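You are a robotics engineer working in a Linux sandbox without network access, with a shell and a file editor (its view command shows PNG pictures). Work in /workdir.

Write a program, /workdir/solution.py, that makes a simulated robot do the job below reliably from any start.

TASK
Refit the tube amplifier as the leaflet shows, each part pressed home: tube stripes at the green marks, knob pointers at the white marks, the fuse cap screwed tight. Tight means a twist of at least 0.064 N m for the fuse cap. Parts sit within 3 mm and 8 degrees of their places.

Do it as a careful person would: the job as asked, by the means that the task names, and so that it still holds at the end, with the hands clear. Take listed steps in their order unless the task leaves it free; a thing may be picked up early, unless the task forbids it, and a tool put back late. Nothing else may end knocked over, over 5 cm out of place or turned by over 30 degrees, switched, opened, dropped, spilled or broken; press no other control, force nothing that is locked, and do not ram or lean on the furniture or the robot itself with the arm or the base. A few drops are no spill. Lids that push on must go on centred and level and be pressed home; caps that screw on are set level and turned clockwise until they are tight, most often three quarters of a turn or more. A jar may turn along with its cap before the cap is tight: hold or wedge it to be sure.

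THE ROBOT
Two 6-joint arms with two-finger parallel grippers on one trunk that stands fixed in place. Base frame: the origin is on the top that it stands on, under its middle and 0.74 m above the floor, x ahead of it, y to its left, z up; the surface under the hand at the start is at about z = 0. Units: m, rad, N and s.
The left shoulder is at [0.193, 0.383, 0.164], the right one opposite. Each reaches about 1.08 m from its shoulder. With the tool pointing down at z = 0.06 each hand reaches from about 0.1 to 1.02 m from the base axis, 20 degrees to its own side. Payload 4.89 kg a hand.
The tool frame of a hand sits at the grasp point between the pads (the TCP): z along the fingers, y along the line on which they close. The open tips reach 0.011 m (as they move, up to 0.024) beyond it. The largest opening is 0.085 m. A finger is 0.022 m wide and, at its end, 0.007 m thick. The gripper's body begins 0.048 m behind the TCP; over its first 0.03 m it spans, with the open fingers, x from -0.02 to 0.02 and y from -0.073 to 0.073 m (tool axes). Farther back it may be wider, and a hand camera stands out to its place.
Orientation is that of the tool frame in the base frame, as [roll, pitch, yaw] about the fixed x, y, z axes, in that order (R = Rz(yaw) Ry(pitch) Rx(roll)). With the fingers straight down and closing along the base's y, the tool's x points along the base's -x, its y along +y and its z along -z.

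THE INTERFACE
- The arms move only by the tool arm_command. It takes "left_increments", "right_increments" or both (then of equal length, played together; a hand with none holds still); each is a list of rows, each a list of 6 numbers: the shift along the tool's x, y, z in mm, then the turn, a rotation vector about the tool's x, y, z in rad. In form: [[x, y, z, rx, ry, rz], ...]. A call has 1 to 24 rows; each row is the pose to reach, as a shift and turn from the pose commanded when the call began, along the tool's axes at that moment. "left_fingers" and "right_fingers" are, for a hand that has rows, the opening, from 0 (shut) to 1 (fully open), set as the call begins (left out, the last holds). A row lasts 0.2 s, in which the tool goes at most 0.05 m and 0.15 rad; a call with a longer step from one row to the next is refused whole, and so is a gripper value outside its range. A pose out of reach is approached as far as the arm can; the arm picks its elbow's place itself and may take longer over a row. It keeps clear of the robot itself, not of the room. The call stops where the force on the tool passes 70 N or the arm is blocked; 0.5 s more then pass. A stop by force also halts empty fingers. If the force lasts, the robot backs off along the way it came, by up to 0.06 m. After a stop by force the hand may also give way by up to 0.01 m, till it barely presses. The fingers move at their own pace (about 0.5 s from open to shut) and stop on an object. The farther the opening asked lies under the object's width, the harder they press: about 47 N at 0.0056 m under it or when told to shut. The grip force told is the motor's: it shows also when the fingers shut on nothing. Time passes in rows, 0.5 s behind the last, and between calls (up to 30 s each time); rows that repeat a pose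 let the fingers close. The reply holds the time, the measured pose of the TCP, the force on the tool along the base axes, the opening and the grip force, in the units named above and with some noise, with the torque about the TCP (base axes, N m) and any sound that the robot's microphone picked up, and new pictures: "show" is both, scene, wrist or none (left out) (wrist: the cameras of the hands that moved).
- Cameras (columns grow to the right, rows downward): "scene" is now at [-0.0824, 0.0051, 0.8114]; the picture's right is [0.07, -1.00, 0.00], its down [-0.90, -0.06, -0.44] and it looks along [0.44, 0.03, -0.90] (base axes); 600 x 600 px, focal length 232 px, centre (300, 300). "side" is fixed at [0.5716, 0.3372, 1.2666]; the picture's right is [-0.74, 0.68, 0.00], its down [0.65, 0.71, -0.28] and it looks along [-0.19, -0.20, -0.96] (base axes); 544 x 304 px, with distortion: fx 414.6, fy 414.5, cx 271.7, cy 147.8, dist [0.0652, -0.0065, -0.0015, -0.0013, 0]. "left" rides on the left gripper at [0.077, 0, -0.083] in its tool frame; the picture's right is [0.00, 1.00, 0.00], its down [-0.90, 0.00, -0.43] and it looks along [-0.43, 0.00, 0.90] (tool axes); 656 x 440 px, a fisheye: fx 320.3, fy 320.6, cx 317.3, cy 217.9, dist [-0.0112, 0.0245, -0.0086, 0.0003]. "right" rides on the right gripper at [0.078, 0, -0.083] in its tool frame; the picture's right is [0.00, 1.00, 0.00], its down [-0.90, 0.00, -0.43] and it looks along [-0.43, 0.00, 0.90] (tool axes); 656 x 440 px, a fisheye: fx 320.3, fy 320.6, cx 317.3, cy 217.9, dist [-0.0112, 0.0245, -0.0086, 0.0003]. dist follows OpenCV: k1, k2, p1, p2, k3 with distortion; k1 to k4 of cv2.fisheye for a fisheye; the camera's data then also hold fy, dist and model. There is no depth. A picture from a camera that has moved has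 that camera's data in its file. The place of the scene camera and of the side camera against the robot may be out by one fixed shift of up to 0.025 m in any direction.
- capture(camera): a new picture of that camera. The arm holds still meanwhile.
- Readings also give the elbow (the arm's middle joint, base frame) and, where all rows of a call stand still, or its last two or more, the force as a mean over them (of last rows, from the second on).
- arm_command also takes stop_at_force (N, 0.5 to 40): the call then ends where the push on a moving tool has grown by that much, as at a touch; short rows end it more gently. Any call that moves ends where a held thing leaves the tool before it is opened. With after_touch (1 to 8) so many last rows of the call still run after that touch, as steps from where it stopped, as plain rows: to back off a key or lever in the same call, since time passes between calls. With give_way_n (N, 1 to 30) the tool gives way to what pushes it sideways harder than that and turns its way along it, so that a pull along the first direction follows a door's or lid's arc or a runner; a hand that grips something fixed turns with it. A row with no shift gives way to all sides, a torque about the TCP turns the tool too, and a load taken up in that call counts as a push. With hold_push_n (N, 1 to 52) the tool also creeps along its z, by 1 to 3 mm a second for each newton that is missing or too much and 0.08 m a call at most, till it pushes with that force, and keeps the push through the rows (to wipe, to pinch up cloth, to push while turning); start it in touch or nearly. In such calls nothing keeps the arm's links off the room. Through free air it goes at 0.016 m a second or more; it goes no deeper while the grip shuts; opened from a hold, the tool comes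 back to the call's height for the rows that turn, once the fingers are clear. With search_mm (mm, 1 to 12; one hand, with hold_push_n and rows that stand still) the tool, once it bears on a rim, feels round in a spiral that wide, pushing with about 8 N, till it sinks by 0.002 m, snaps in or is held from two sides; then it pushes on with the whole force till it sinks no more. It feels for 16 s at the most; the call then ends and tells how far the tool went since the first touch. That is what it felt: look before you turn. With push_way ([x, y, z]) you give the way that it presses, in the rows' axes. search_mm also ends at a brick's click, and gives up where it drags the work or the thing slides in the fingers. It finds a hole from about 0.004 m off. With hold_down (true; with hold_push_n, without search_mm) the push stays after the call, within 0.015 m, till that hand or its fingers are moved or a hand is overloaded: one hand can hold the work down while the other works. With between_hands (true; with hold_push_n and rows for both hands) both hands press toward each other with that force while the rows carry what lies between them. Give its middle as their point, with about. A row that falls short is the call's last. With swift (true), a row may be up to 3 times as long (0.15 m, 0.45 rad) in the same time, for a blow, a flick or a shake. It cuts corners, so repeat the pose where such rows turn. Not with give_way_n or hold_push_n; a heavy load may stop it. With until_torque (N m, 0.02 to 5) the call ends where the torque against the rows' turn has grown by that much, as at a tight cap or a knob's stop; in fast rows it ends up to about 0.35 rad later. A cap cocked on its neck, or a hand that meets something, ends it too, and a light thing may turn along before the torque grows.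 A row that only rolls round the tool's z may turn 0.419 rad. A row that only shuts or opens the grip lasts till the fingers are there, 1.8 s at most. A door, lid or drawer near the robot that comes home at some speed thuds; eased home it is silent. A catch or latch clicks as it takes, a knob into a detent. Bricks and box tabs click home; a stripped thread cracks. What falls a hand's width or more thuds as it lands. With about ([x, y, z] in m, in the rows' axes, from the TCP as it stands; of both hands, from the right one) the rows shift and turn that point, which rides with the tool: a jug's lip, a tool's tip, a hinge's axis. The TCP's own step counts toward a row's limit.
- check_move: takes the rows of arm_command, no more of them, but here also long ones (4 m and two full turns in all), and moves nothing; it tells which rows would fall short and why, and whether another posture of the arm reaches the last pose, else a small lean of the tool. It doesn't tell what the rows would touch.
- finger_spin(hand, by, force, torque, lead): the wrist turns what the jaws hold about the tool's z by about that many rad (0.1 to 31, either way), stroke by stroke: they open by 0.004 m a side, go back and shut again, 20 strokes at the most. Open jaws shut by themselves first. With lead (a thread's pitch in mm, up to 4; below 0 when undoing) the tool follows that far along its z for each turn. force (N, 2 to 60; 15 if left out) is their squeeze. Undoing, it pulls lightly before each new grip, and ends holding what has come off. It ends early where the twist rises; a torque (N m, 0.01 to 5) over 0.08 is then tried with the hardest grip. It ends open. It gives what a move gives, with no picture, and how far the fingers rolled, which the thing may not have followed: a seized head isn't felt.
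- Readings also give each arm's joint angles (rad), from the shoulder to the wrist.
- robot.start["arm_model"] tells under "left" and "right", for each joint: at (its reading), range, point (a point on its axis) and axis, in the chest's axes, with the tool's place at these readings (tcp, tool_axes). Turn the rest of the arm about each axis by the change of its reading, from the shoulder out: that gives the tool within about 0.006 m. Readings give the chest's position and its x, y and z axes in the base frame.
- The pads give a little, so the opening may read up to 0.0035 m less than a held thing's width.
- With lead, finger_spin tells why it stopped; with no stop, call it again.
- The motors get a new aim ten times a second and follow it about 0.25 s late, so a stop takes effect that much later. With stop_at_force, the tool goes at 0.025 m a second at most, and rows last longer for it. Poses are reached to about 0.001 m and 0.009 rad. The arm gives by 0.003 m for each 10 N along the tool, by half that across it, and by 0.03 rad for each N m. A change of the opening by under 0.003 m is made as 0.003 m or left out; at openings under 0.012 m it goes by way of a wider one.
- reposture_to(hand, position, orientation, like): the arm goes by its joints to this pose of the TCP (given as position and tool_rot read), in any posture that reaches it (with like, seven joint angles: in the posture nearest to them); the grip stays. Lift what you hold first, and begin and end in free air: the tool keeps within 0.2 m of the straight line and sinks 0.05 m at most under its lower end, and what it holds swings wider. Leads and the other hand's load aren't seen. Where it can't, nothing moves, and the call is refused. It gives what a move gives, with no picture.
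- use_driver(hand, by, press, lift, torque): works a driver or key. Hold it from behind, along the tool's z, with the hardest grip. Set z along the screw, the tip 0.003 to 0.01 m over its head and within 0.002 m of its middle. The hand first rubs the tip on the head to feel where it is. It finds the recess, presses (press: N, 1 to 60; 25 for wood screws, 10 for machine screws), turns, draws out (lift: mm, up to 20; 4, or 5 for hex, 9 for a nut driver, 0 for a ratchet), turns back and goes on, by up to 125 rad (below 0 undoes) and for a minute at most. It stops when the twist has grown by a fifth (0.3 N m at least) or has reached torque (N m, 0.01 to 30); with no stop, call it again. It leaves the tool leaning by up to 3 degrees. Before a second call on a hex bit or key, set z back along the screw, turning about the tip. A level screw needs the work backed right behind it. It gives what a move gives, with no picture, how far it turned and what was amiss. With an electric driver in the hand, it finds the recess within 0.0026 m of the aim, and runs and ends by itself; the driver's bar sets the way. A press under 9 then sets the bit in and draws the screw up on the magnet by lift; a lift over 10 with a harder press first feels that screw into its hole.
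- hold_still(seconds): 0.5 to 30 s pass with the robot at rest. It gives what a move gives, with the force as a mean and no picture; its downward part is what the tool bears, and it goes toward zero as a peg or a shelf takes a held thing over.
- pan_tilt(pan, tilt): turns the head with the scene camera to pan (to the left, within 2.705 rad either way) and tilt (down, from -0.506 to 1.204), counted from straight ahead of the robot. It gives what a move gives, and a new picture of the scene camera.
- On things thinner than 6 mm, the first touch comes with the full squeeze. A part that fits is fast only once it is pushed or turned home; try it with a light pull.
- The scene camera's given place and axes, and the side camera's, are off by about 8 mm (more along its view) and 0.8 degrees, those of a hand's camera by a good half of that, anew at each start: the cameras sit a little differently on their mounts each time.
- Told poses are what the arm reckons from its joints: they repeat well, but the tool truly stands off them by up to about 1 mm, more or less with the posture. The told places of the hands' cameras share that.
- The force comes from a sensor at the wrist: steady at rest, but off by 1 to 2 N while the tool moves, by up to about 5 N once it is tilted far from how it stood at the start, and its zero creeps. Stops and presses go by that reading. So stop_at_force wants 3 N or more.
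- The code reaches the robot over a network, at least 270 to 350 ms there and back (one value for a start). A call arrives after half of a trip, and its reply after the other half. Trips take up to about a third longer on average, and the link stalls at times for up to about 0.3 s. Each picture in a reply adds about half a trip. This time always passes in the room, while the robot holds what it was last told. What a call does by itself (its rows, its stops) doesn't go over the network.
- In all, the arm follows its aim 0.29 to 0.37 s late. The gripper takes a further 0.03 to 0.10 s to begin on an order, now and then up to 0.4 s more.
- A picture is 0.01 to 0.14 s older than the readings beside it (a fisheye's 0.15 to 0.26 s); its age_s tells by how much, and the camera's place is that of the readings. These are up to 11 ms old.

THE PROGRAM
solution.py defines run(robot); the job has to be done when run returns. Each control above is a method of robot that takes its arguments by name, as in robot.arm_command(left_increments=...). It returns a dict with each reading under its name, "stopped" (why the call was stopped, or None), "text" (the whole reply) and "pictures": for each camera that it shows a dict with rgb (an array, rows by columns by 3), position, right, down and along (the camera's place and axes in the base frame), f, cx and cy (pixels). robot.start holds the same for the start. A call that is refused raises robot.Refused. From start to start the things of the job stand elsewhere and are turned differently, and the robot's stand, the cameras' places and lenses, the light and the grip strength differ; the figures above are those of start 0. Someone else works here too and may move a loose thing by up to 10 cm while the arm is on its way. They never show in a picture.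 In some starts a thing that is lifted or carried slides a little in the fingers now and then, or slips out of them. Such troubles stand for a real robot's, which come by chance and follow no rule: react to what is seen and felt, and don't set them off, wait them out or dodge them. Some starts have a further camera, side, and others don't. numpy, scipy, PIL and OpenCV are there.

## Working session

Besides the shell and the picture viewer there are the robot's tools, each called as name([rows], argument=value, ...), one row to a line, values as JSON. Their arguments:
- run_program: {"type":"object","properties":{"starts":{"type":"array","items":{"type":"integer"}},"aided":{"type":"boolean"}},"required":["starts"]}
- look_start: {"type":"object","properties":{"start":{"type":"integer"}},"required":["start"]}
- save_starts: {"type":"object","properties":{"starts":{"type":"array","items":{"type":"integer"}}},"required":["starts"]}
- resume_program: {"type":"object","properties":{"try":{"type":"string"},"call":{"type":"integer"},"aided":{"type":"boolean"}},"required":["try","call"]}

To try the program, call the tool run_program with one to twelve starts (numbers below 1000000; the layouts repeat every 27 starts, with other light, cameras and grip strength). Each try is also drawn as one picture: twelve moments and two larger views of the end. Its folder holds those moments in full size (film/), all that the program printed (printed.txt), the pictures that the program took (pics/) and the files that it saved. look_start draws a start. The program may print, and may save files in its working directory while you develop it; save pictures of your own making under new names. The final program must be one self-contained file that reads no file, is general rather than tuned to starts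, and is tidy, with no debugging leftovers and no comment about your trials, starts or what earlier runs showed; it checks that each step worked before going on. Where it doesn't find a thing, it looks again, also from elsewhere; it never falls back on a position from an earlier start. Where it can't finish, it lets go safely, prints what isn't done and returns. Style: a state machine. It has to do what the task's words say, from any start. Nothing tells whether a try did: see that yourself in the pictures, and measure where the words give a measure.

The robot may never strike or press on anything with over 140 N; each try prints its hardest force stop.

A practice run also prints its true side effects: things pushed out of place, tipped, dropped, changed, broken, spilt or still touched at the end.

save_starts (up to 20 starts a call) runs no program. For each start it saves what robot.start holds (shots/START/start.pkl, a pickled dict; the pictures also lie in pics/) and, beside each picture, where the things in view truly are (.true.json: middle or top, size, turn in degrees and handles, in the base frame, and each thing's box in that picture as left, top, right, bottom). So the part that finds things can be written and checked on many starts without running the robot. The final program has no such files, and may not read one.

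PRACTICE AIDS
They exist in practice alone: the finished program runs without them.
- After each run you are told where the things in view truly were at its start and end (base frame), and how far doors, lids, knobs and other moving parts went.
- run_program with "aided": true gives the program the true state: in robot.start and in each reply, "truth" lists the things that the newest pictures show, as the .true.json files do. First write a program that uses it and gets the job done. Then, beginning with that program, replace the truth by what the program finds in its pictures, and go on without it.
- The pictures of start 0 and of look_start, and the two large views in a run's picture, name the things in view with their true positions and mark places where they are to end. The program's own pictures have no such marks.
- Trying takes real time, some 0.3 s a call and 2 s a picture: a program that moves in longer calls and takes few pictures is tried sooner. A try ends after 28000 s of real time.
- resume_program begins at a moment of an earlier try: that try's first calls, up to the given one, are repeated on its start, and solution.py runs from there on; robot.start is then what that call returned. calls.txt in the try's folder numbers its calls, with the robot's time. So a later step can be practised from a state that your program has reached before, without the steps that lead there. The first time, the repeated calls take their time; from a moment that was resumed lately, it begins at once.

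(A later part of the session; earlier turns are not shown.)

```bash
cd /workdir; cat src/l_job*
```

```text
# ---------------------------------------------------------------- the job

# Where the right hand looks from in a survey, as TCP, heading in degrees and tilt; the left hand mirrors them.
# The first ones lie over the amplifier and serve to calibrate the camera.
SURVEY_VIEWS = [((0.36, -0.01, 0.26), 0, 0.2), ((0.5, -0.02, 0.36), 0, 0.0), ((0.45, -0.03, 0.33), 170, 0.1), ((0.36, 0.1, 0.29), 90, 0.15),
                ((0.35, -0.15, 0.3), 90, 0.15), ((0.26, -0.14, 0.3), 0, 0.15), ((0.12, 0.18, 0.28), 0, 0.1), ((0.2, -0.17, 0.3), 160, 0.15),
                ((0.36, -0.42, 0.32), 90, 0.2), ((0.52, -0.32, 0.33), 0, 0.1), ((0.31, -0.34, 0.32), 0, 0.2), ((0.4, -0.5, 0.32), -60, 0.2)]
CALIBRATION_VIEWS = 6
HOVER_Z = {**{kind: z + 0.012 for kind, z in MOUTH_Z.items()}, "shield can": 0.14, "fuse cap": 0.1}
# The push under which a part finds into its seat, how deep it then is at least, and the pushes that take it home.
LEAD_IN = {**dict.fromkeys(SEATS, 14), "capacitor": 25, "fuse": 6, "fuse cap": 6}
ENTERED = {**dict.fromkeys(SEATS, 4 * MM), "fuse cap": 3 * MM}
GRIP_PUSHES, TOP_PUSHES = {**dict.fromkeys(SEATS, (25, 35)), "knob": (24,), "fuse": ()}, (38, 52)
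# What is tried after one, two and three failures at a seat: a shift along the camera's heading, and a turn.
TRIMS = [(0.0, 0.0), (0.0, 0.0), (1.2 * MM, 0.07), (-1.2 * MM, -0.07)]
CERTAIN, MOST_SKEW = 0.3, np.radians(5.5)
TIGHT_TWIST, LEAST_TURN, MOST_TURN = 0.1, 4.5, 25.0
FAILURES_PER_PICK, STEPS_PER_PART = 5, 150


class State(Enum):
    SURVEY = auto()
    CHOOSE = auto()
    INSPECT = auto()
    NUDGE = auto()
    PICK = auto()
    ASSESS = auto()
    PASS_OVER = auto()
    SET_DOWN = auto()
    ALIGN = auto()
    ENTER = auto()
    PRESS = auto()
    TAMP = auto()
    SCREW = auto()
    UNSCREW = auto()
    RELEASE = auto()
    CHECK = auto()
    PULL_OUT = auto()
    RECOVER = auto()
    FINISH = auto()


class Job:
    """The state machine.  Each state is a method that does one step and returns the next state."""

    def __init__(self, robot):
        self.arms, self.bench = Arms(robot), Bench(None)
        self.planner = Planner(self.bench)
        self.random, self.trails = np.random.default_rng(0), dict.fromkeys(HANDS, ())
        self.part, self.fitter, self.views, self.angles = None, None, [], []
        self.surveys = self.steps = self.failures = self.stalls = 0
        self.needs_survey = True

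    def run(self):
        state = State.CHOOSE
        while state is not State.FINISH and self.steps < STEPS_PER_PART:
            self.steps += 1
            state = self.step(state)
        self.finish()

    def step(self, state):
        """Do one step.  A fit that breaks down on a poor picture counts as a setback like any other."""
        try:
            return getattr(self, state.name.lower())()
        except (Setback, ValueError) as setback:
            print(f"Setback: {setback}.")
            if isinstance(setback, OutOfReach):
                self.planner.avoid(setback.pose)
            if isinstance(setback, Dropped):
                self.note_fall(setback.kind)
            self.failures += 1
            return State.RECOVER

    @property
    def kind(self):
        """The kind of part that the leaflet asks for next, or None."""
        return next((kind for kind, seats in SEATS.items() if (kind, seats[-1]) not in self.bench.fitted), None)

    @property
    def holder(self):
        return next((hand for hand in HANDS if self.arms.load[hand]), None)

    # ------------------------------------------------------------ moving about

    def rise(self, hand):
        pose = self.arms.pose(hand)
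        lifted = self.planner.lifted(pose, self.arms.load[hand])
        if lifted is not pose and self.arms.line(lifted, 0.02):
            raise Setback(f"the {hand} hand could not rise")

    def cross(self, hand, joints, opening=None):
        """Take an arm to a posture through free air."""
        arms = self.arms
        points = carried_points(max(arms.pose(hand).opening, opening or 0), arms.load[hand])
        surroundings = Obstacles(self.planner.solids() + arms.solids(other(hand)))
        route = find_route(hand, arms.joints(hand), joints, points, surroundings, self.planner.pan_limit(hand), self.trails[hand], self.random)
        if route is None:
            raise OutOfReach(poses_at(hand, joints)[0])
        self.trails[hand] = route[::-1]
        arms.follow(hand, route, None if arms.load[hand] else opening)

    def rest(self, hand, postures):
        """Take an arm to the first of these postures, unless it is in one of them."""
        if all(np.abs(self.arms.joints(hand) - posture).max() > 0.1 for posture in postures):
            self.rise(hand)
            self.cross(hand, postures[0])

    def travel(self, goal, *beyond):
        """Take a hand to a pose: up out of the clutter, across and down.  The other arm makes way for it and the poses beyond."""
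        if goal.joints is None:
            raise OutOfReach(goal)
        above = self.planner.lifted(goal, self.arms.load[goal.hand])
        self.rise(goal.hand)
        self.rest(other(goal.hand), list(self.planner.clear_rests(above, goal, *beyond)) or self.planner.rests(other(goal.hand))[-1:])
        self.cross(goal.hand, above.joints, goal.opening)
        if above is not goal and self.arms.probe(goal):
            self.needs_survey = True
            raise OutOfReach(goal, "touched something on its way to")

    # ------------------------------------------------------------ looking

    def look_around(self, hand):
        views = []
        for place, angle, tilt in SURVEY_VIEWS:
            jitter = self.random.uniform(-1, 1, 4) * (0.03, 0.03, 0.01, 0.5) * (self.surveys > 1)
            pose = Pose(hand, (place + jitter[:3]) * MIRROR[hand], facing((np.radians(angle) + jitter[3]) * MIRROR[hand][1], tilt))
            if self.planner.can_reach(self.planner.obstacles(), pose):
                self.travel(pose)
                views.append(self.arms.look(hand))
        return views

    def calibrate(self, views):
        """Calibrate both cameras on the empty amplifier, and find it."""
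        frames = []
        for hand, camera in self.arms.cameras.items():
            camera.mount, frame, count, scatter = calibrate(views[hand][:CALIBRATION_VIEWS], find_amplifier(views[hand][0]))
            if count < 20 or scatter > 0.5:
                raise Setback(f"the {hand} camera did not make out the amplifier")
            for view in views[hand]:
                view.set_mount(camera.mount)
            camera.table_tint = table_tint(views[hand])
            frames.append(frame)
        self.bench.amplifier = Frame(np.mean([frame.origin for frame in frames], 0), np.mean([frame.angle for frame in frames]))

    def find_amplifier_again(self, views, least):
        """Refine the amplifier's frame by at least so many sightings of its landmarks.  If it was moved, go by its deck first."""
        known = self.bench.amplifier
        frame, count = locate(views, known, 6 * MM, known.origin)
        if count < least:
            frame = fit_plate(views, "deck", DECK_CORNERS, known, 0.06, 0.2)[0]
            frame, count = locate(views, frame, 8 * MM, frame.origin)
        if count >= least:
            self.bench.amplifier = frame

    def lose_track(self):
        """Note that the chosen part is not where it was thought to be."""
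        self.bench.loose.remove(self.part)
        self.bench.mistakes.append(self.part)

    def note_fall(self, kind):
        """Note that a part of this kind may now lie anywhere."""
        self.bench.fallen.add(kind)
        self.needs_survey = True

    def sight(self, hand):
        """Look at the chosen part and refine its pose.  Returns whether it is still as it was; if it is gone, look for it nearby."""
        bench, part, view = self.bench, self.part, self.arms.look(hand)
        in_sight = bench.sight_of(part)
        seen = refit(part, [view], 3 * MM, in_sight, part.kind in TWO_ENDED and not (part.certainty or self.views))
        if part.kind in SHORT:
            seen = fit_posture(seen, [view], in_sight)
        if seen.score < 0.55 * bench.least_score(seen):
            self.lose_track()
            bench.find_flat([view], TableMap([view], 0.015, bench.large_solids()), 2)
            self.needs_survey = bench.missing(part.kind) > 0
            return False
        self.views = (self.views if gap(seen.middle, part.middle) < 3 * MM else []) + [view]
        if len(self.views) > 1:
            seen = refit(seen, self.views, MM, in_sight)
        self.part = bench.loose[bench.loose.index(part)] = read_details(seen, view, in_sight)
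        return self.part.is_on_end == part.is_on_end

    def measure(self, hand, views):
        """Find out how a hand's load sits in its fingers.  Returns the load in the base frame."""
        pose = self.arms.pose(hand)
        part = fit_held(self.arms.carried(hand), pose, views)
        for view in views:
            part = read_details(part, view)
        self.arms.load[hand] = part.relative(pose)
        return part

    # ------------------------------------------------------------ working at a seat

    def placing(self, z):
        """The pose that holds the load over its seat, with its foot at this height."""
        shift, swing = TRIMS[self.stalls % len(TRIMS)]
        foot = self.bench.seat(self.kind, z) + shift * level(self.angles[0])
        return placing(self.holder, self.arms.load[self.holder], foot, self.angles[0] + swing * (self.kind in MARK_HEADING))

    def depth(self):
        """How far the load's foot is below the mouth of its seat."""
        return self.bench.seat(self.kind, MOUTH_Z[self.kind])[2] - self.arms.carried(self.holder).at(0.0)[2]

    def regrip_cap(self, angle):
        """Take the cap on its holder anew, at this heading.  Returns the twist that the wrist reads while the fingers are open.

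        An arm that has given way to a load ends its next move off by as much, so a second move centres the hand."""
        arms, hand = self.arms, self.holder
        cap = standing(self.kind, self.bench.seat(self.kind, 0.0), max(arms.carried(hand).at(0.0)[2], HOME_Z[self.kind]))
        arms.let_go(hand, RELEASE_SPARE)
        for _ in range(2):
            arms.line(top_grip(hand, cap, level(angle)))
        slack = arms.twist(hand, cap.middle)
        arms.grip(hand, cap)
        return slack

    def turn_cap(self, angle):
        """Turn the cap clockwise by this angle under a light push.  Returns the twist that the wrist then reads."""
        arms, hand = self.arms, self.holder
        arms.push(hand, 4, [arms.pose(hand).rolled(share * angle) for share in (0.5, 1.0)])
        return arms.twist(hand, self.bench.seat(self.kind, 0.0))

    def note_seated(self, hand):
        self.bench.fitted.append((self.kind, self.bench.next_seat(self.kind)))
        self.part, self.fitter = self.bench.fitted_parts()[-1], hand

    def skew(self):
        """How far the mark of the part just seated is turned from its place; 0 if the mark is not to be seen."""
        view = self.arms.look(self.fitter)
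        self.part = read_details(polish(self.part, [view], upright, np.full(2, 0.5 * MM)), view)
        return 0.0 if self.part.mark is None else abs(wrap(heading(self.part.mark) - self.bench.amplifier.angle - MARK_HEADING[self.part.kind]))

    # ------------------------------------------------------------ the states

    def survey(self):
        """Look over the whole table with both hands, and find the amplifier and the parts."""
        self.surveys += 1
        self.steps += 18
        views = {hand: self.look_around(hand) for hand in HANDS[::-1]}
        if self.bench.amplifier is None:
            self.calibrate(views)
        else:
            self.find_amplifier_again(views["left"] + views["right"], 6)
        self.bench.survey(views["left"] + views["right"])
        self.needs_survey = False
        return State.CHOOSE

    def choose(self):
        """Choose what is in the way on the amplifier, or else the part of the next kind that is easiest to grip."""
        bench = self.bench
        if self.kind is None:
            return State.FINISH
        parts = list(filter(bench.on_amplifier, bench.loose)) or [part for part in bench.loose if part.kind == self.kind]
        if not (parts or self.needs_survey):
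            self.note_fall(self.kind)
        if self.needs_survey:
            return State.SURVEY
        self.part = cheapest([(1.0, part) for part in parts], lambda part: np.clip(self.planner.grip(part, part)[1] - 1, 0, 100))[0]
        return State.INSPECT

    def inspect(self):
        """Look closely at the chosen part: where it is, where its mark points, and which end is its top."""
        kind, along, self.views = self.part.kind, heading(self.part.axis), []
        if self.part.is_on_end:
            ways = [(0.0, -0.1)] + [(angle, -0.2) for angle in (2.1, -2.1) if kind in TUBES]
        elif kind in TUBES:
            ways = [(along + np.pi / 2, -0.55), (along - np.pi / 2, -0.55)]
        else:
            ways = [(along, -0.3), (along + np.pi, -0.3)]
        for angle, tilt in ways:
            if self.views and (self.part.mark is not None or self.part.certainty > CERTAIN):
                break
            pose = self.planner.viewpoint(self.part, angle, tilt, self.bench.sight_of(self.part))
            if pose is not None:
                self.travel(pose)
                if not self.sight(pose.hand):
                    return State.CHOOSE
        return State.PICK

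    def nudge(self):
        """Push a part out of a gap where the fingers have no room, or else clear a neighbour away."""
        bench, part = self.bench, self.part
        push = None if part.is_on_end else self.planner.nudge(part)
        if push is None:
            for neighbour in sorted(bench.loose, key=lambda thing: gap(thing.middle, part.middle)):
                if neighbour is not part and gap(neighbour.middle, part.middle) < 0.15 and self.planner.grip(neighbour, neighbour)[0]:
                    self.part = neighbour
                    return State.INSPECT
            bench.mistakes.append(part)
            print(f"There is no way to grip the {part.kind}.")
            return State.SURVEY
        first, last, pushed = push
        self.travel(first, last)
        self.arms.line(last, 4 * MM, stop_at_force=6)
        reached = self.arms.pose(first.hand)
        self.arms.line(reached.shifted(6 * MM * unit(first.position - last.position)))
        self.part = bench.loose[bench.loose.index(part)] = replace(pushed, middle=pushed.middle + (reached.position - last.position) * (1, 1, 0))
        return State.INSPECT

    def pick(self):
        """Take a last look from just over the part, grip it and lift it."""
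        planned = self.part
        grip = self.planner.grip(planned, planned)[0]
        if grip is None:
            return State.NUDGE
        self.travel(grip.backed(APPROACH), grip)
        if not self.sight(grip.hand):
            return State.CHOOSE
        adjusted = following(grip, planned, self.part)
        if self.part.axis @ planned.axis < 0:
            self.planner.avoid(grip)
            return State.PICK
        if not adjusted.is_near(grip, 5 * MM):
            return State.PICK
        try:
            self.arms.approach(adjusted)
            self.arms.grip(grip.hand, self.part)
        except Setback:
            self.lose_track()
            self.note_fall(self.part.kind)
            self.planner.avoid(grip)
            raise
        self.bench.loose.remove(self.part)
        self.failures = self.stalls = 0
        self.rise(grip.hand)
        return State.ASSESS

    def assess(self):
        """Decide by how the load sits whether it can go to its seat or has to be gripped anew."""
        hand = self.holder
        if hangs(self.arms.load[hand]):
            self.measure(hand, [self.arms.look(hand)])
        load = self.arms.load[hand]
        if load.kind != self.kind or self.failures >= FAILURES_PER_PICK:
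            return State.SET_DOWN
        if not hangs(load):
            return State.PASS_OVER if can_take_over(load) else State.SET_DOWN
        if self.planner.seating(hand, load, self.planner.obstacles()):
            return State.ALIGN
        self.failures += 1
        return State.PASS_OVER if load.kind in SIDE_GRIPS else State.SET_DOWN

    def pass_over(self):
        """Pass the load to the other hand: from a grip at its side to one at its top, or back."""
        arms, giver, taker = self.arms, self.holder, other(self.holder)
        meeting = self.planner.meeting(giver, arms.load[giver])
        if meeting is None:
            return State.SET_DOWN
        holding, grip = meeting
        if not arms.pose(giver).is_near(holding, 0.01):
            self.travel(holding)
        self.rise(taker)
        self.cross(taker, grip.backed(STAND_OFF).joints, grip.opening)
        expected = arms.carried(giver)
        part = self.measure(giver, [arms.look(giver), arms.look(taker)])
        if part.axis @ expected.axis < 0.98:
            return State.ASSESS
        if hangs(arms.load[giver]):
            grip = side_grip(taker, part, grip.axes[:, 2])
        else:
            grip = self.planner.taking(arms.pose(giver), part, part.marked_side if part.kind in TUBES else grip.axes[:, 0])
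            if grip is None:
                return State.SET_DOWN
        self.cross(taker, grip.backed(STAND_OFF).joints, grip.opening)
        arms.approach(grip)
        arms.grip(taker, part)
        arms.let_go(giver, SPARES[0])
        arms.line(arms.pose(giver).backed(STAND_OFF), 0.02)
        return State.ASSESS

    def set_down(self):
        """Put the load where it can be gripped in a better way."""
        arms, hand = self.arms, self.holder
        setting = self.planner.setting_down(hand, arms.load[hand], arms.pose(hand).position)
        if setting is None:
            raise Setback(f"there is no place for the {arms.load[hand].kind}")
        pose, part = setting
        self.travel(pose.shifted(0.025 * Z), pose)
        arms.line(pose.shifted(-2 * MM * Z), 2 * MM, stop_at_force=5)
        self.bench.loose.append(part)
        self.planner.avoided.clear()
        arms.let_go(hand, SPARES[0])
        arms.line(arms.pose(hand).backed(APPROACH), 0.02)
        return State.CHOOSE

    def align(self):
        """Check where the amplifier stands, hold the load over its seat and measure both in the same picture."""
        arms, bench, hand = self.arms, self.bench, self.holder
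        overview = self.planner.overview(hand, arms.load[hand])
        if overview:
            self.travel(overview)
            self.find_amplifier_again([arms.look(hand)], 2)
        self.angles = self.planner.seating(hand, arms.load[hand], self.planner.obstacles())
        if not self.angles:
            return State.ASSESS
        self.travel(self.placing(HOVER_Z[self.kind]), self.placing(RELEASE_Z[self.kind]))
        view = arms.look(hand)
        bench.amplifier = locate([view], bench.amplifier, 3 * MM, bench.seat(self.kind, 0.0))[0]
        self.measure(hand, [view])
        self.angles = self.planner.seating(hand, arms.load[hand], self.planner.obstacles())
        return State.ENTER if self.angles else State.ASSESS

    def enter(self):
        """Lower the load till it bears on something.  One that touches early has slid down in the fingers."""
        arms, hand, kind = self.arms, self.holder, self.kind
        arms.snaps = 0
        arms.approach(self.placing(HOVER_Z[kind] - 4 * MM))
        if kind == "shield can":
            arms.approach(self.placing(MOUTH_Z[kind] + 8 * MM))
        arms.line(self.placing(RELEASE_Z[kind] - (0 if kind == "fuse" else 2 * MM)), 2 * MM, stop_at_force=5)
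        if self.depth() < -MM:
            arms.load[hand].middle += self.depth() * arms.load[hand].axis
        return State.PRESS

    def press(self):
        """Press the load home, feeling for the way in if it rests on the rim."""
        arms, hand, kind = self.arms, self.holder, self.kind
        if self.depth() < ENTERED[kind]:
            arms.push(hand, LEAD_IN[kind])
        if self.depth() < ENTERED[kind] and kind != "capacitor":
            arms.push(hand, max(LEAD_IN[kind], 8), search_mm=3)
        if self.depth() < ENTERED[kind] and not arms.snaps:
            self.stalls += 1
            raise Setback(f"the {kind} did not go into its seat")
        if kind == "fuse cap":
            return State.SCREW
        return State.RELEASE if arms.press(hand, GRIP_PUSHES[kind]) else State.TAMP

    def tamp(self):
        """Let the part go in its seat, press on its top with shut fingers, and feel whether it is home."""
        arms, hand, kind = self.arms, self.holder, self.kind
        top = self.bench.seat(kind, HOME_Z[kind] + SHAPES[kind].length)
        home = Pose(hand, top, frame_about(-Z, arms.pose(hand).axes[:, 0])).backed(finger_reach(0.0))
        arms.let_go(hand, RELEASE_SPARE)
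        opening = arms.pose(hand).opening
        arms.line(home.shifted(0.028 * Z), 0.01)
        arms.set_fingers(hand, 0.0)
        arms.line(home.shifted(-6 * MM * Z), 2 * MM, stop_at_force=4)
        snapped = arms.press(hand, (5,) if kind == "fuse" else TOP_PUSHES)
        excess = arms.pose(hand).position[2] - home.position[2]
        arms.line(home.shifted(0.028 * Z), 0.01)
        if snapped or -4 * MM < excess < 2 * MM:
            self.note_seated(hand)
            arms.set_fingers(hand, opening)
            return State.CHECK
        if excess > 0:
            self.bench.loose.append(standing(kind, top, HOME_Z[kind] + excess))
        else:
            self.note_fall(kind)
        raise Setback(f"the {kind} is not home")

    def screw(self):
        """Turn the cap clockwise, step by step, till it takes the twist of a tight cap twice in a row.  One that binds too soon is cocked."""
        slacks, turned = [], 0.0
        while turned < MOST_TURN:
            slacks.append(self.regrip_cap(self.angles[0]))
            for step in -np.diff(self.angles):
                turned += step
                if self.turn_cap(step) - np.median(slacks) > TIGHT_TWIST and (twist := self.turn_cap(0.07) - np.median(slacks)) > TIGHT_TWIST:
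                    print(f"The fuse cap takes a twist of {twist:.2f} N m after {np.degrees(turned):.0f} degrees.")
                    return State.RELEASE if turned > LEAST_TURN else State.UNSCREW
        return State.UNSCREW

    def unscrew(self):
        """Undo the cap till a light pull lifts it off.  If it stays fast, let it go and stop."""
        arms, hand = self.arms, self.holder
        for _ in range(int(MOST_TURN / np.ptp(self.angles))):
            if not arms.line(arms.pose(hand).shifted(0.015 * Z), 2 * MM, stop_at_force=4):
                raise Setback("the fuse cap did not take the thread")
            self.regrip_cap(self.angles[-1])
            for step in np.diff(self.angles):
                self.turn_cap(step)
        arms.let_go(hand, RELEASE_SPARE)
        return State.FINISH

    def release(self):
        """Let the part go in its seat."""
        self.note_seated(self.holder)
        self.arms.let_go(self.fitter, RELEASE_SPARE)
        return State.CHECK

    def check(self):
        """Make sure that the mark of the part just seated points the right way, and lift the hand clear of it."""
        if self.part.kind in MARK_HEADING and (skew := self.skew()) > MOST_SKEW:
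            print(f"The {self.part.kind} sits turned by {np.degrees(skew):.0f} degrees.")
            if self.steps < STEPS_PER_PART / 2:
                return State.PULL_OUT
        print(f"A {self.part.kind} is fitted.")
        self.steps = 0
        self.planner.avoided.clear()
        self.rise(self.fitter)
        return State.CHOOSE

    def pull_out(self):
        """Pull the part just seated straight out, to seat it anew.  If it stays fast, let it go again."""
        arms, hand = self.arms, self.fitter
        grip = top_grip(hand, self.part, arms.pose(hand).axes[:, 0])
        arms.line(grip.shifted(0.02 * Z), 0.01)
        arms.approach(grip)
        arms.grip(hand, self.part)
        arms.line(grip.shifted(0.016 * Z), 2 * MM)
        if "heard: pop" not in arms.reading["text"]:
            arms.let_go(hand, RELEASE_SPARE)
            self.steps += 20
            return State.CHECK
        self.bench.fitted.pop()
        self.failures = self.stalls = 0
        self.rise(hand)
        return State.ASSESS

    def recover(self):
        """Get the hands clear after a setback, and go on from what they hold."""
        arms = self.arms
        for hand in HANDS:
            pose = arms.pose(hand)
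            surroundings = Obstacles(self.planner.solids() + arms.solids(other(hand)))
            if not arms.load[hand] and surroundings.room(pose.points(20), 0.02) < 0.015 and pose.backed(APPROACH).joints is not None:
                arms.line(pose.backed(APPROACH), 0.02)
        if self.holder:
            self.rise(self.holder)
            return State.ASSESS
        return State.CHOOSE

    def finish(self):
        """Put down what is still held, take both arms away, and say what is not done."""
        for _ in range(3):
            if self.holder:
                self.step(State.SET_DOWN)
        for hand in HANDS:
            try:
                self.rest(hand, REST_POSTURES)
            except Setback as setback:
                print(f"Setback: {setback}.")
        left = [kind for kind, seats in SEATS.items() for seat in seats if (kind, seat) not in self.bench.fitted]
        print(f"Not fitted: {', '.join(left)}." if left else "The amplifier is refitted.")


def run(robot):
    Job(robot).run()
```

```bash
cd /workdir; cat dev/build.sh; cat dev/hook.py; free -m; nproc
```

```text
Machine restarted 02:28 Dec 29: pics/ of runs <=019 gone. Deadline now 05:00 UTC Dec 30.
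Run 020 (aided 41,42,47,50,52,53,35,37): 7 done; 53: amp moved 3cm/7deg by something, knobs not fitted.
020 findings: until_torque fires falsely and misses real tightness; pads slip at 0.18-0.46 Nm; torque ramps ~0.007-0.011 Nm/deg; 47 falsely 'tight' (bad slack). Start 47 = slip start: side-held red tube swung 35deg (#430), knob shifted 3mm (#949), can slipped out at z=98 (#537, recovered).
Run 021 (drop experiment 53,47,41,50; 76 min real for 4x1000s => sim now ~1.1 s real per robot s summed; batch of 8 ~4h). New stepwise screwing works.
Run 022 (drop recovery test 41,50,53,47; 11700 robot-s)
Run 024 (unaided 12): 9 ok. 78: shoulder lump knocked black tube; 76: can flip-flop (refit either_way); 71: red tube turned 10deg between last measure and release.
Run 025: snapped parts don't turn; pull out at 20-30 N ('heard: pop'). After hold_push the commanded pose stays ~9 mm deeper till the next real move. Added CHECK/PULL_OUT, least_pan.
#!/bin/bash
# build.sh [final | extra python lines for the wrapper]
cd /workdir
if [ "$1" = final ]; then cat src/*.py > solution.py; else (cat src/*.py dev/hook.py; echo "$1") > solution.py; fi
python -c "import ast;ast.parse(open('solution.py').read())"; python -m pyflakes solution.py 2>/dev/null | head; wc -l solution.py


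# ================================================================ development wrapper (not part of the final program)
import pickle, time, traceback, resource, fcntl, ctypes, os
RESUME = None
STOP_AFTER = None
SCRIPT = None
class Spy:
    def __init__(s, robot):
        s.r, s.start, s.Refused, s.n, s.calls, s.last = robot, robot.start, robot.Refused, 0, {}, robot.start
    def __getattr__(s, name):
        def call(**kw):
            s.n += 1
            try: reply = getattr(s.r, name)(**kw)
            except s.r.Refused as e:
                LOG(f'   #{s.n} REFUSED {e}'); raise
            s.last = reply
            s.calls[s.n] = (name, kw, {k: v for k, v in reply.items() if k != 'pictures'}, {h: {k: v for k, v in p.items() if k != 'rgb'} for h, p in reply['pictures'].items()})
            ex = [x for x in reply['text'].split('\n') if x and not x.startswith(('clock', 'left_', 'right_', 'chest', 'head', 'left joints', 'right joints', 'truth', 'picture'))]
            opts = {k: v for k, v in kw.items() if not k.endswith(('increments', 'push_way', 'camera'))}
            if name == 'arm_command' and (ex or set(opts) - {'left_fingers', 'right_fingers', 'stop_at_force'}) and not (opts.get('hold_push_n') == 4 and not ex):
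                h = 'left' if 'left_increments' in kw else 'right'
                ex = [('touch' if 'as much as was asked' in x else x[:230]) for x in ex]
                LOG(f"   #{s.n} {h[0]} {opts} {mm(reply[h + '_position'])} F{reply[h + '_ft_force']} Tz{reply[h + '_wrist_torque'][2]} w{reply[h + '_grip_width'] * 1000:.1f} {ex}")
            return reply
        return call
def mm(v): return '(' + ' '.join(f'{x * 1000:.1f}' for x in v) + ')'
def dg(v): return 'None' if v is None else f'{np.degrees(heading(v)):.1f}'
def LOG(x):
    with open('log.txt', 'a') as f: f.write(x + '\n')
def plain(x):
    if isinstance(x, (Part, Frame, Camera)): return (type(x).__name__, {k: plain(v) for k, v in x.__dict__.items()})
    if isinstance(x, Pose): return ('Pose', {k: getattr(x, k) for k in ('hand', 'position', 'axes', 'opening')})
    if isinstance(x, list): return [plain(v) for v in x]
    if isinstance(x, dict): return {k: plain(v) for k, v in x.items()}
    return x
def fancy(x):
    if isinstance(x, tuple) and len(x) == 2 and isinstance(x[0], str) and x[0] in ('Part', 'Frame', 'Camera', 'Pose'): return globals()[x[0]](**{k: fancy(v) for k, v in x[1].items()})
    if isinstance(x, list): return [fancy(v) for v in x]
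    if isinstance(x, dict): return {k: fancy(v) for k, v in x.items()}
    return x
TNAME = {'brown tube': 'brown based', 'black tube': 'black based', 'red tube': 'red based', 'capacitor': 'capacitor', 'shield can': 'shield can', 'knob': 'knob', 'fuse': 'cartridge', 'fuse cap': 'cap '}
def versus(spy, part):
    T = [t for t in spy.last.get('truth', []) if TNAME[part.kind] in t['name'] + ' ' and np.linalg.norm(t['centre'] - part.middle) < 0.04]
    if not T: return ''
    t = min(T, key=lambda t: np.linalg.norm(t['centre'] - part.middle))
    return f" | err{mm(part.middle - t['centre'])} yaw{t['yaw']} tilt{t['tilt']}"
def snapshot(job):
    b = job.bench
    return plain(dict(bench={k: v for k, v in b.__dict__.items() if not callable(v) or k != 'survey'}, load=job.arms.load, cameras=job.arms.cameras, out=job.planner.avoided,
                      index=next((k for k, p in enumerate(b.loose) if p is job.part), None),
                      job={k: v for k, v in job.__dict__.items() if k not in ('arms', 'bench', 'planner', 'views') and not callable(v)}))
def restore(job, snap):
    snap = fancy(snap); job.bench.__dict__.update(snap['bench']); job.arms.load, job.arms.cameras, job.planner.avoided = snap['load'], snap['cameras'], snap['out']
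    job.__dict__.update(snap['job'])
    if snap['index'] is not None: job.part = job.bench.loose[snap['index']]
def run(robot):
    spy = Spy(robot); job = Job(spy); snaps, events = [], []; first = [None]
    if RESUME:
        n, name, snap = [x for x in pickle.load(open(f'/workdir/runs/{RESUME[0]}/dev.pkl', 'rb'))['snaps'] if x[0] == RESUME[1]][0]
        restore(job, snap); spy.n = n; first[0] = State[name]
    def save(): pickle.dump(dict(calls=spy.calls, snaps=snaps, events=events), open('dev.pkl', 'wb'))
    step, look, sight, measure, loc = job.step, job.arms.look, job.sight, job.measure, locate
    def step_(state):
        if first[0]: state, first[0] = first[0], None
        if STOP_AFTER and len(job.bench.fitted) >= STOP_AFTER: return State.FINISH
        snaps.append((spy.n, state.name, snapshot(job)))
        LOG(f"#{spy.n} t{job.arms.reading['clock']:.0f} cpu{time.process_time():.0f} {state.name} {job.kind} {len(job.bench.fitted)}" + (f' {mm(job.part.middle)}' if state.name == 'INSPECT' else ''))
        out = step(state)
        if state.name in ('ENTER', 'PRESS') and job.holder: LOG(f'   depth {job.depth() * 1000:.1f}')
        if state.name in ('SURVEY', 'CHECK', 'RECOVER'): save()
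        return out
    def look_(hand):
        view = look(hand); view.n = spy.n; return view
    def sight_(hand):
        before = job.part; ok = sight(hand); p = job.part
        events.append(('sight', [spy.n], plain(before), plain(p), ok))
        LOG(f'   #{spy.n} sight {hand[0]} {ok} d{mm(p.middle - before.middle)} s{p.score:.2f} ax{dg(p.axis)}{f' c{p.certainty:.2f}' if p.certainty else ''}{'' if p.mark is None else f' mark{dg(p.mark)} z{p.mark[2]:.2f}'}' + versus(spy, p)); return ok
    def measure_(hand, views, *a, **k):
        before = job.arms.load[hand]; p = measure(hand, views, *a, **k); l = job.arms.load[hand]
        events.append(('measure', [v.n for v in views], hand, plain(before), plain(l)))
        LOG(f'   #{spy.n} measure {hand[0]} foot{mm(l.at(0))} d{mm(l.at(0) - before.at(0))} ax{mm(l.axis)} s{p.score:.2f}{f' c{p.certainty:.2f}' if p.certainty else ''}{'' if l.mark is None else f' mark{l.mark.round(2)} world{dg(p.mark)}'}' + versus(spy, p)); return p
    def loc_(views, amp, *a):
        f, c = loc(views, amp, *a); LOG(f'   locate n{c} d{mm(f.origin - amp.origin)} a{np.degrees(f.angle):.2f}'); return f, c
    survey = job.bench.survey
    def survey_(views):
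        with open(f'/tmp/survey{os.getpid() % 3}.lock', 'w') as lock:
            fcntl.flock(lock, fcntl.LOCK_EX); survey(views)
            for v in views:
                v.likenesses.clear(); [v.__dict__.pop(k, None) for k in ('tint', 'ground', 'grey')]
            ctypes.CDLL('libc.so.6').malloc_trim(0)
    job.bench.survey = survey_
    skew = job.skew
    def skew_():
        x = skew(); LOG(f'   #{spy.n} skew {np.degrees(x):.1f} mark{dg(job.part.mark)}' + versus(spy, job.part)); return x
    job.skew = skew_
    job.step, job.arms.look, job.sight, job.measure = step_, look_, sight_, measure_
    globals().update(locate=loc_, print=lambda *a: LOG('!! ' + ' '.join(map(str, a))))
    try: SCRIPT(job, spy) if SCRIPT else job.run()
    except Exception: LOG('!! ' + traceback.format_exc()); raise
    finally: save()
               total        used        free      shared  buff/cache   available
Mem:            3984         278        3773          13         114        3706
Swap:              0           0           0
2
```

```bash
cd /workdir; cat runs/026_start107/log.txt | head -20; cat runs/026_start107/calls.txt | cut -c1-300; for d in runs/026_*; do echo "== $d"; grep -h 'leant\|twist\|refitted\|Not fitted' $d/log.txt | cut -c1-200; grep -c Setback $d/log.txt; tail -1 $d/calls.txt | cut -c1-60; done
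```

```text
#0 t0 cpu1 CHOOSE brown tube 0
#0 t0 cpu1 SURVEY brown tube 0
   #1 l {} (361.7 809.3 380.3) F[-0.2, 0.1, 0.3] Tz-0.01 w85.0 ['left hand out of reach, approached as far as the arm can: row 9 (row 9: joint 6 at its end (1 is at the shoulder); short by 0.041 m and 0.07 rad)']
!! Setback: the left arm fell short of [0.402 0.635 0.4  ].
   missing [('brown tube', 1), ('capacitor', 2), ('black tube', 4), ('red tube', 3), ('shield can', 3), ('fuse', 1), ('fuse cap', 1), ('knob', 4)] mem101 now101
#1 t3 cpu1 RECOVER brown tube 0
#1 t3 cpu1 CHOOSE brown tube 0
#1 t3 cpu1 SURVEY brown tube 0
   #2 l {} (362.3 808.6 380.3) F[-0.3, 0.1, -0.2] Tz0.0 w85.0 ['left hand out of reach, approached as far as the arm can: row 1 (row 1: joint 6 at its end (1 is at the shoulder); short by 0.041 m and 0.087 rad)']
!! Setback: the left arm fell short of [0.402 0.635 0.4  ].
   missing [('brown tube', 1), ('capacitor', 2), ('black tube', 4), ('red tube', 3), ('shield can', 3), ('fuse', 1), ('fuse cap', 1), ('knob', 4)] mem101 now101
#2 t4 cpu1 RECOVER brown tube 0
#2 t4 cpu1 CHOOSE brown tube 0
#2 t4 cpu1 SURVEY brown tube 0
   #3 l {} (362.5 806.9 381.2) F[-0.1, 0.2, -0.2] Tz-0.02 w85.0 ['left hand out of reach, approached as far as the arm can: row 1 (row 1: joint 6 at its end (1 is at the shoulder); short by 0.041 m and 0.087 rad)']
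!! Setback: the left arm fell short of [0.402 0.635 0.4  ].
   missing [('brown tube', 1), ('capacitor', 2), ('black tube', 4), ('red tube', 3), ('shield can', 3), ('fuse', 1), ('fuse cap', 1), ('knob', 4)] mem101 now101
#3 t5 cpu1 RECOVER brown tube 0
#3 t5 cpu1 CHOOSE brown tube 0
#3 t5 cpu1 SURVEY brown tube 0
1 2.8 s arm_command
2 4.0 s arm_command
3 5.3 s arm_command
4 6.6 s arm_command
5 7.8 s arm_command
6 9.1 s arm_command
7 10.4 s arm_command
8 11.7 s arm_command
9 12.9 s arm_command
10 18.0 s arm_command
== runs/026_start103
!! The fuse cap takes a twist of 0.44 N m after 720 degrees.
!! The amplifier is refitted.
0
851 2206.7 s arm_command
== runs/026_start105
!! The fuse cap takes a twist of 0.54 N m after 720 degrees.
!! The amplifier is refitted.
0
819 2045.5 s arm_command
== runs/026_start106
!! The fuse cap takes a twist of 0.44 N m after 720 degrees.
!! Not fitted: knob.
2
1275 3288.6 s arm_command
== runs/026_start107
!! Not fitted: brown tube, capacitor, capacitor, black tube, black tube, black tube, black tube, red tube, red tube, red tube, shield can, shield can, shield can, fuse, fuse cap, knob, knob, knob, kno
9
10 18.0 s arm_command
== runs/026_start81
!! The fuse cap takes a twist of 0.36 N m after 733 degrees.
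!! The amplifier is refitted.
0
709 1755.0 s arm_command
== runs/026_start83
!! The fuse cap takes a twist of 0.28 N m after 720 degrees.
!! The amplifier is refitted.
0
923 2487.9 s arm_command
== runs/026_start87
!! The fuse cap takes a twist of 0.22 N m after 720 degrees.
!! The amplifier is refitted.
0
859 2178.8 s arm_command
== runs/026_start91
!! The fuse cap takes a twist of 0.32 N m after 733 degrees.
!! The amplifier is refitted.
0
767 2033.3 s arm_command
== runs/026_start93
!! The fuse cap takes a twist of 0.34 N m after 720 degrees.
!! The amplifier is refitted.
1
904 2317.0 s arm_command
== runs/026_start94
!! The fuse cap takes a twist of 0.25 N m after 720 degrees.
!! The amplifier is refitted.
0
925 2277.8 s arm_command
== runs/026_start95
!! Not fitted: shield can, fuse, fuse cap, knob, knob, knob, knob.
0
1019 2449.0 s arm_command
== runs/026_start96
!! The fuse cap takes a twist of 0.21 N m after 720 degrees.
!! The amplifier is refitted.
0
856 2143.4 s arm_command
```

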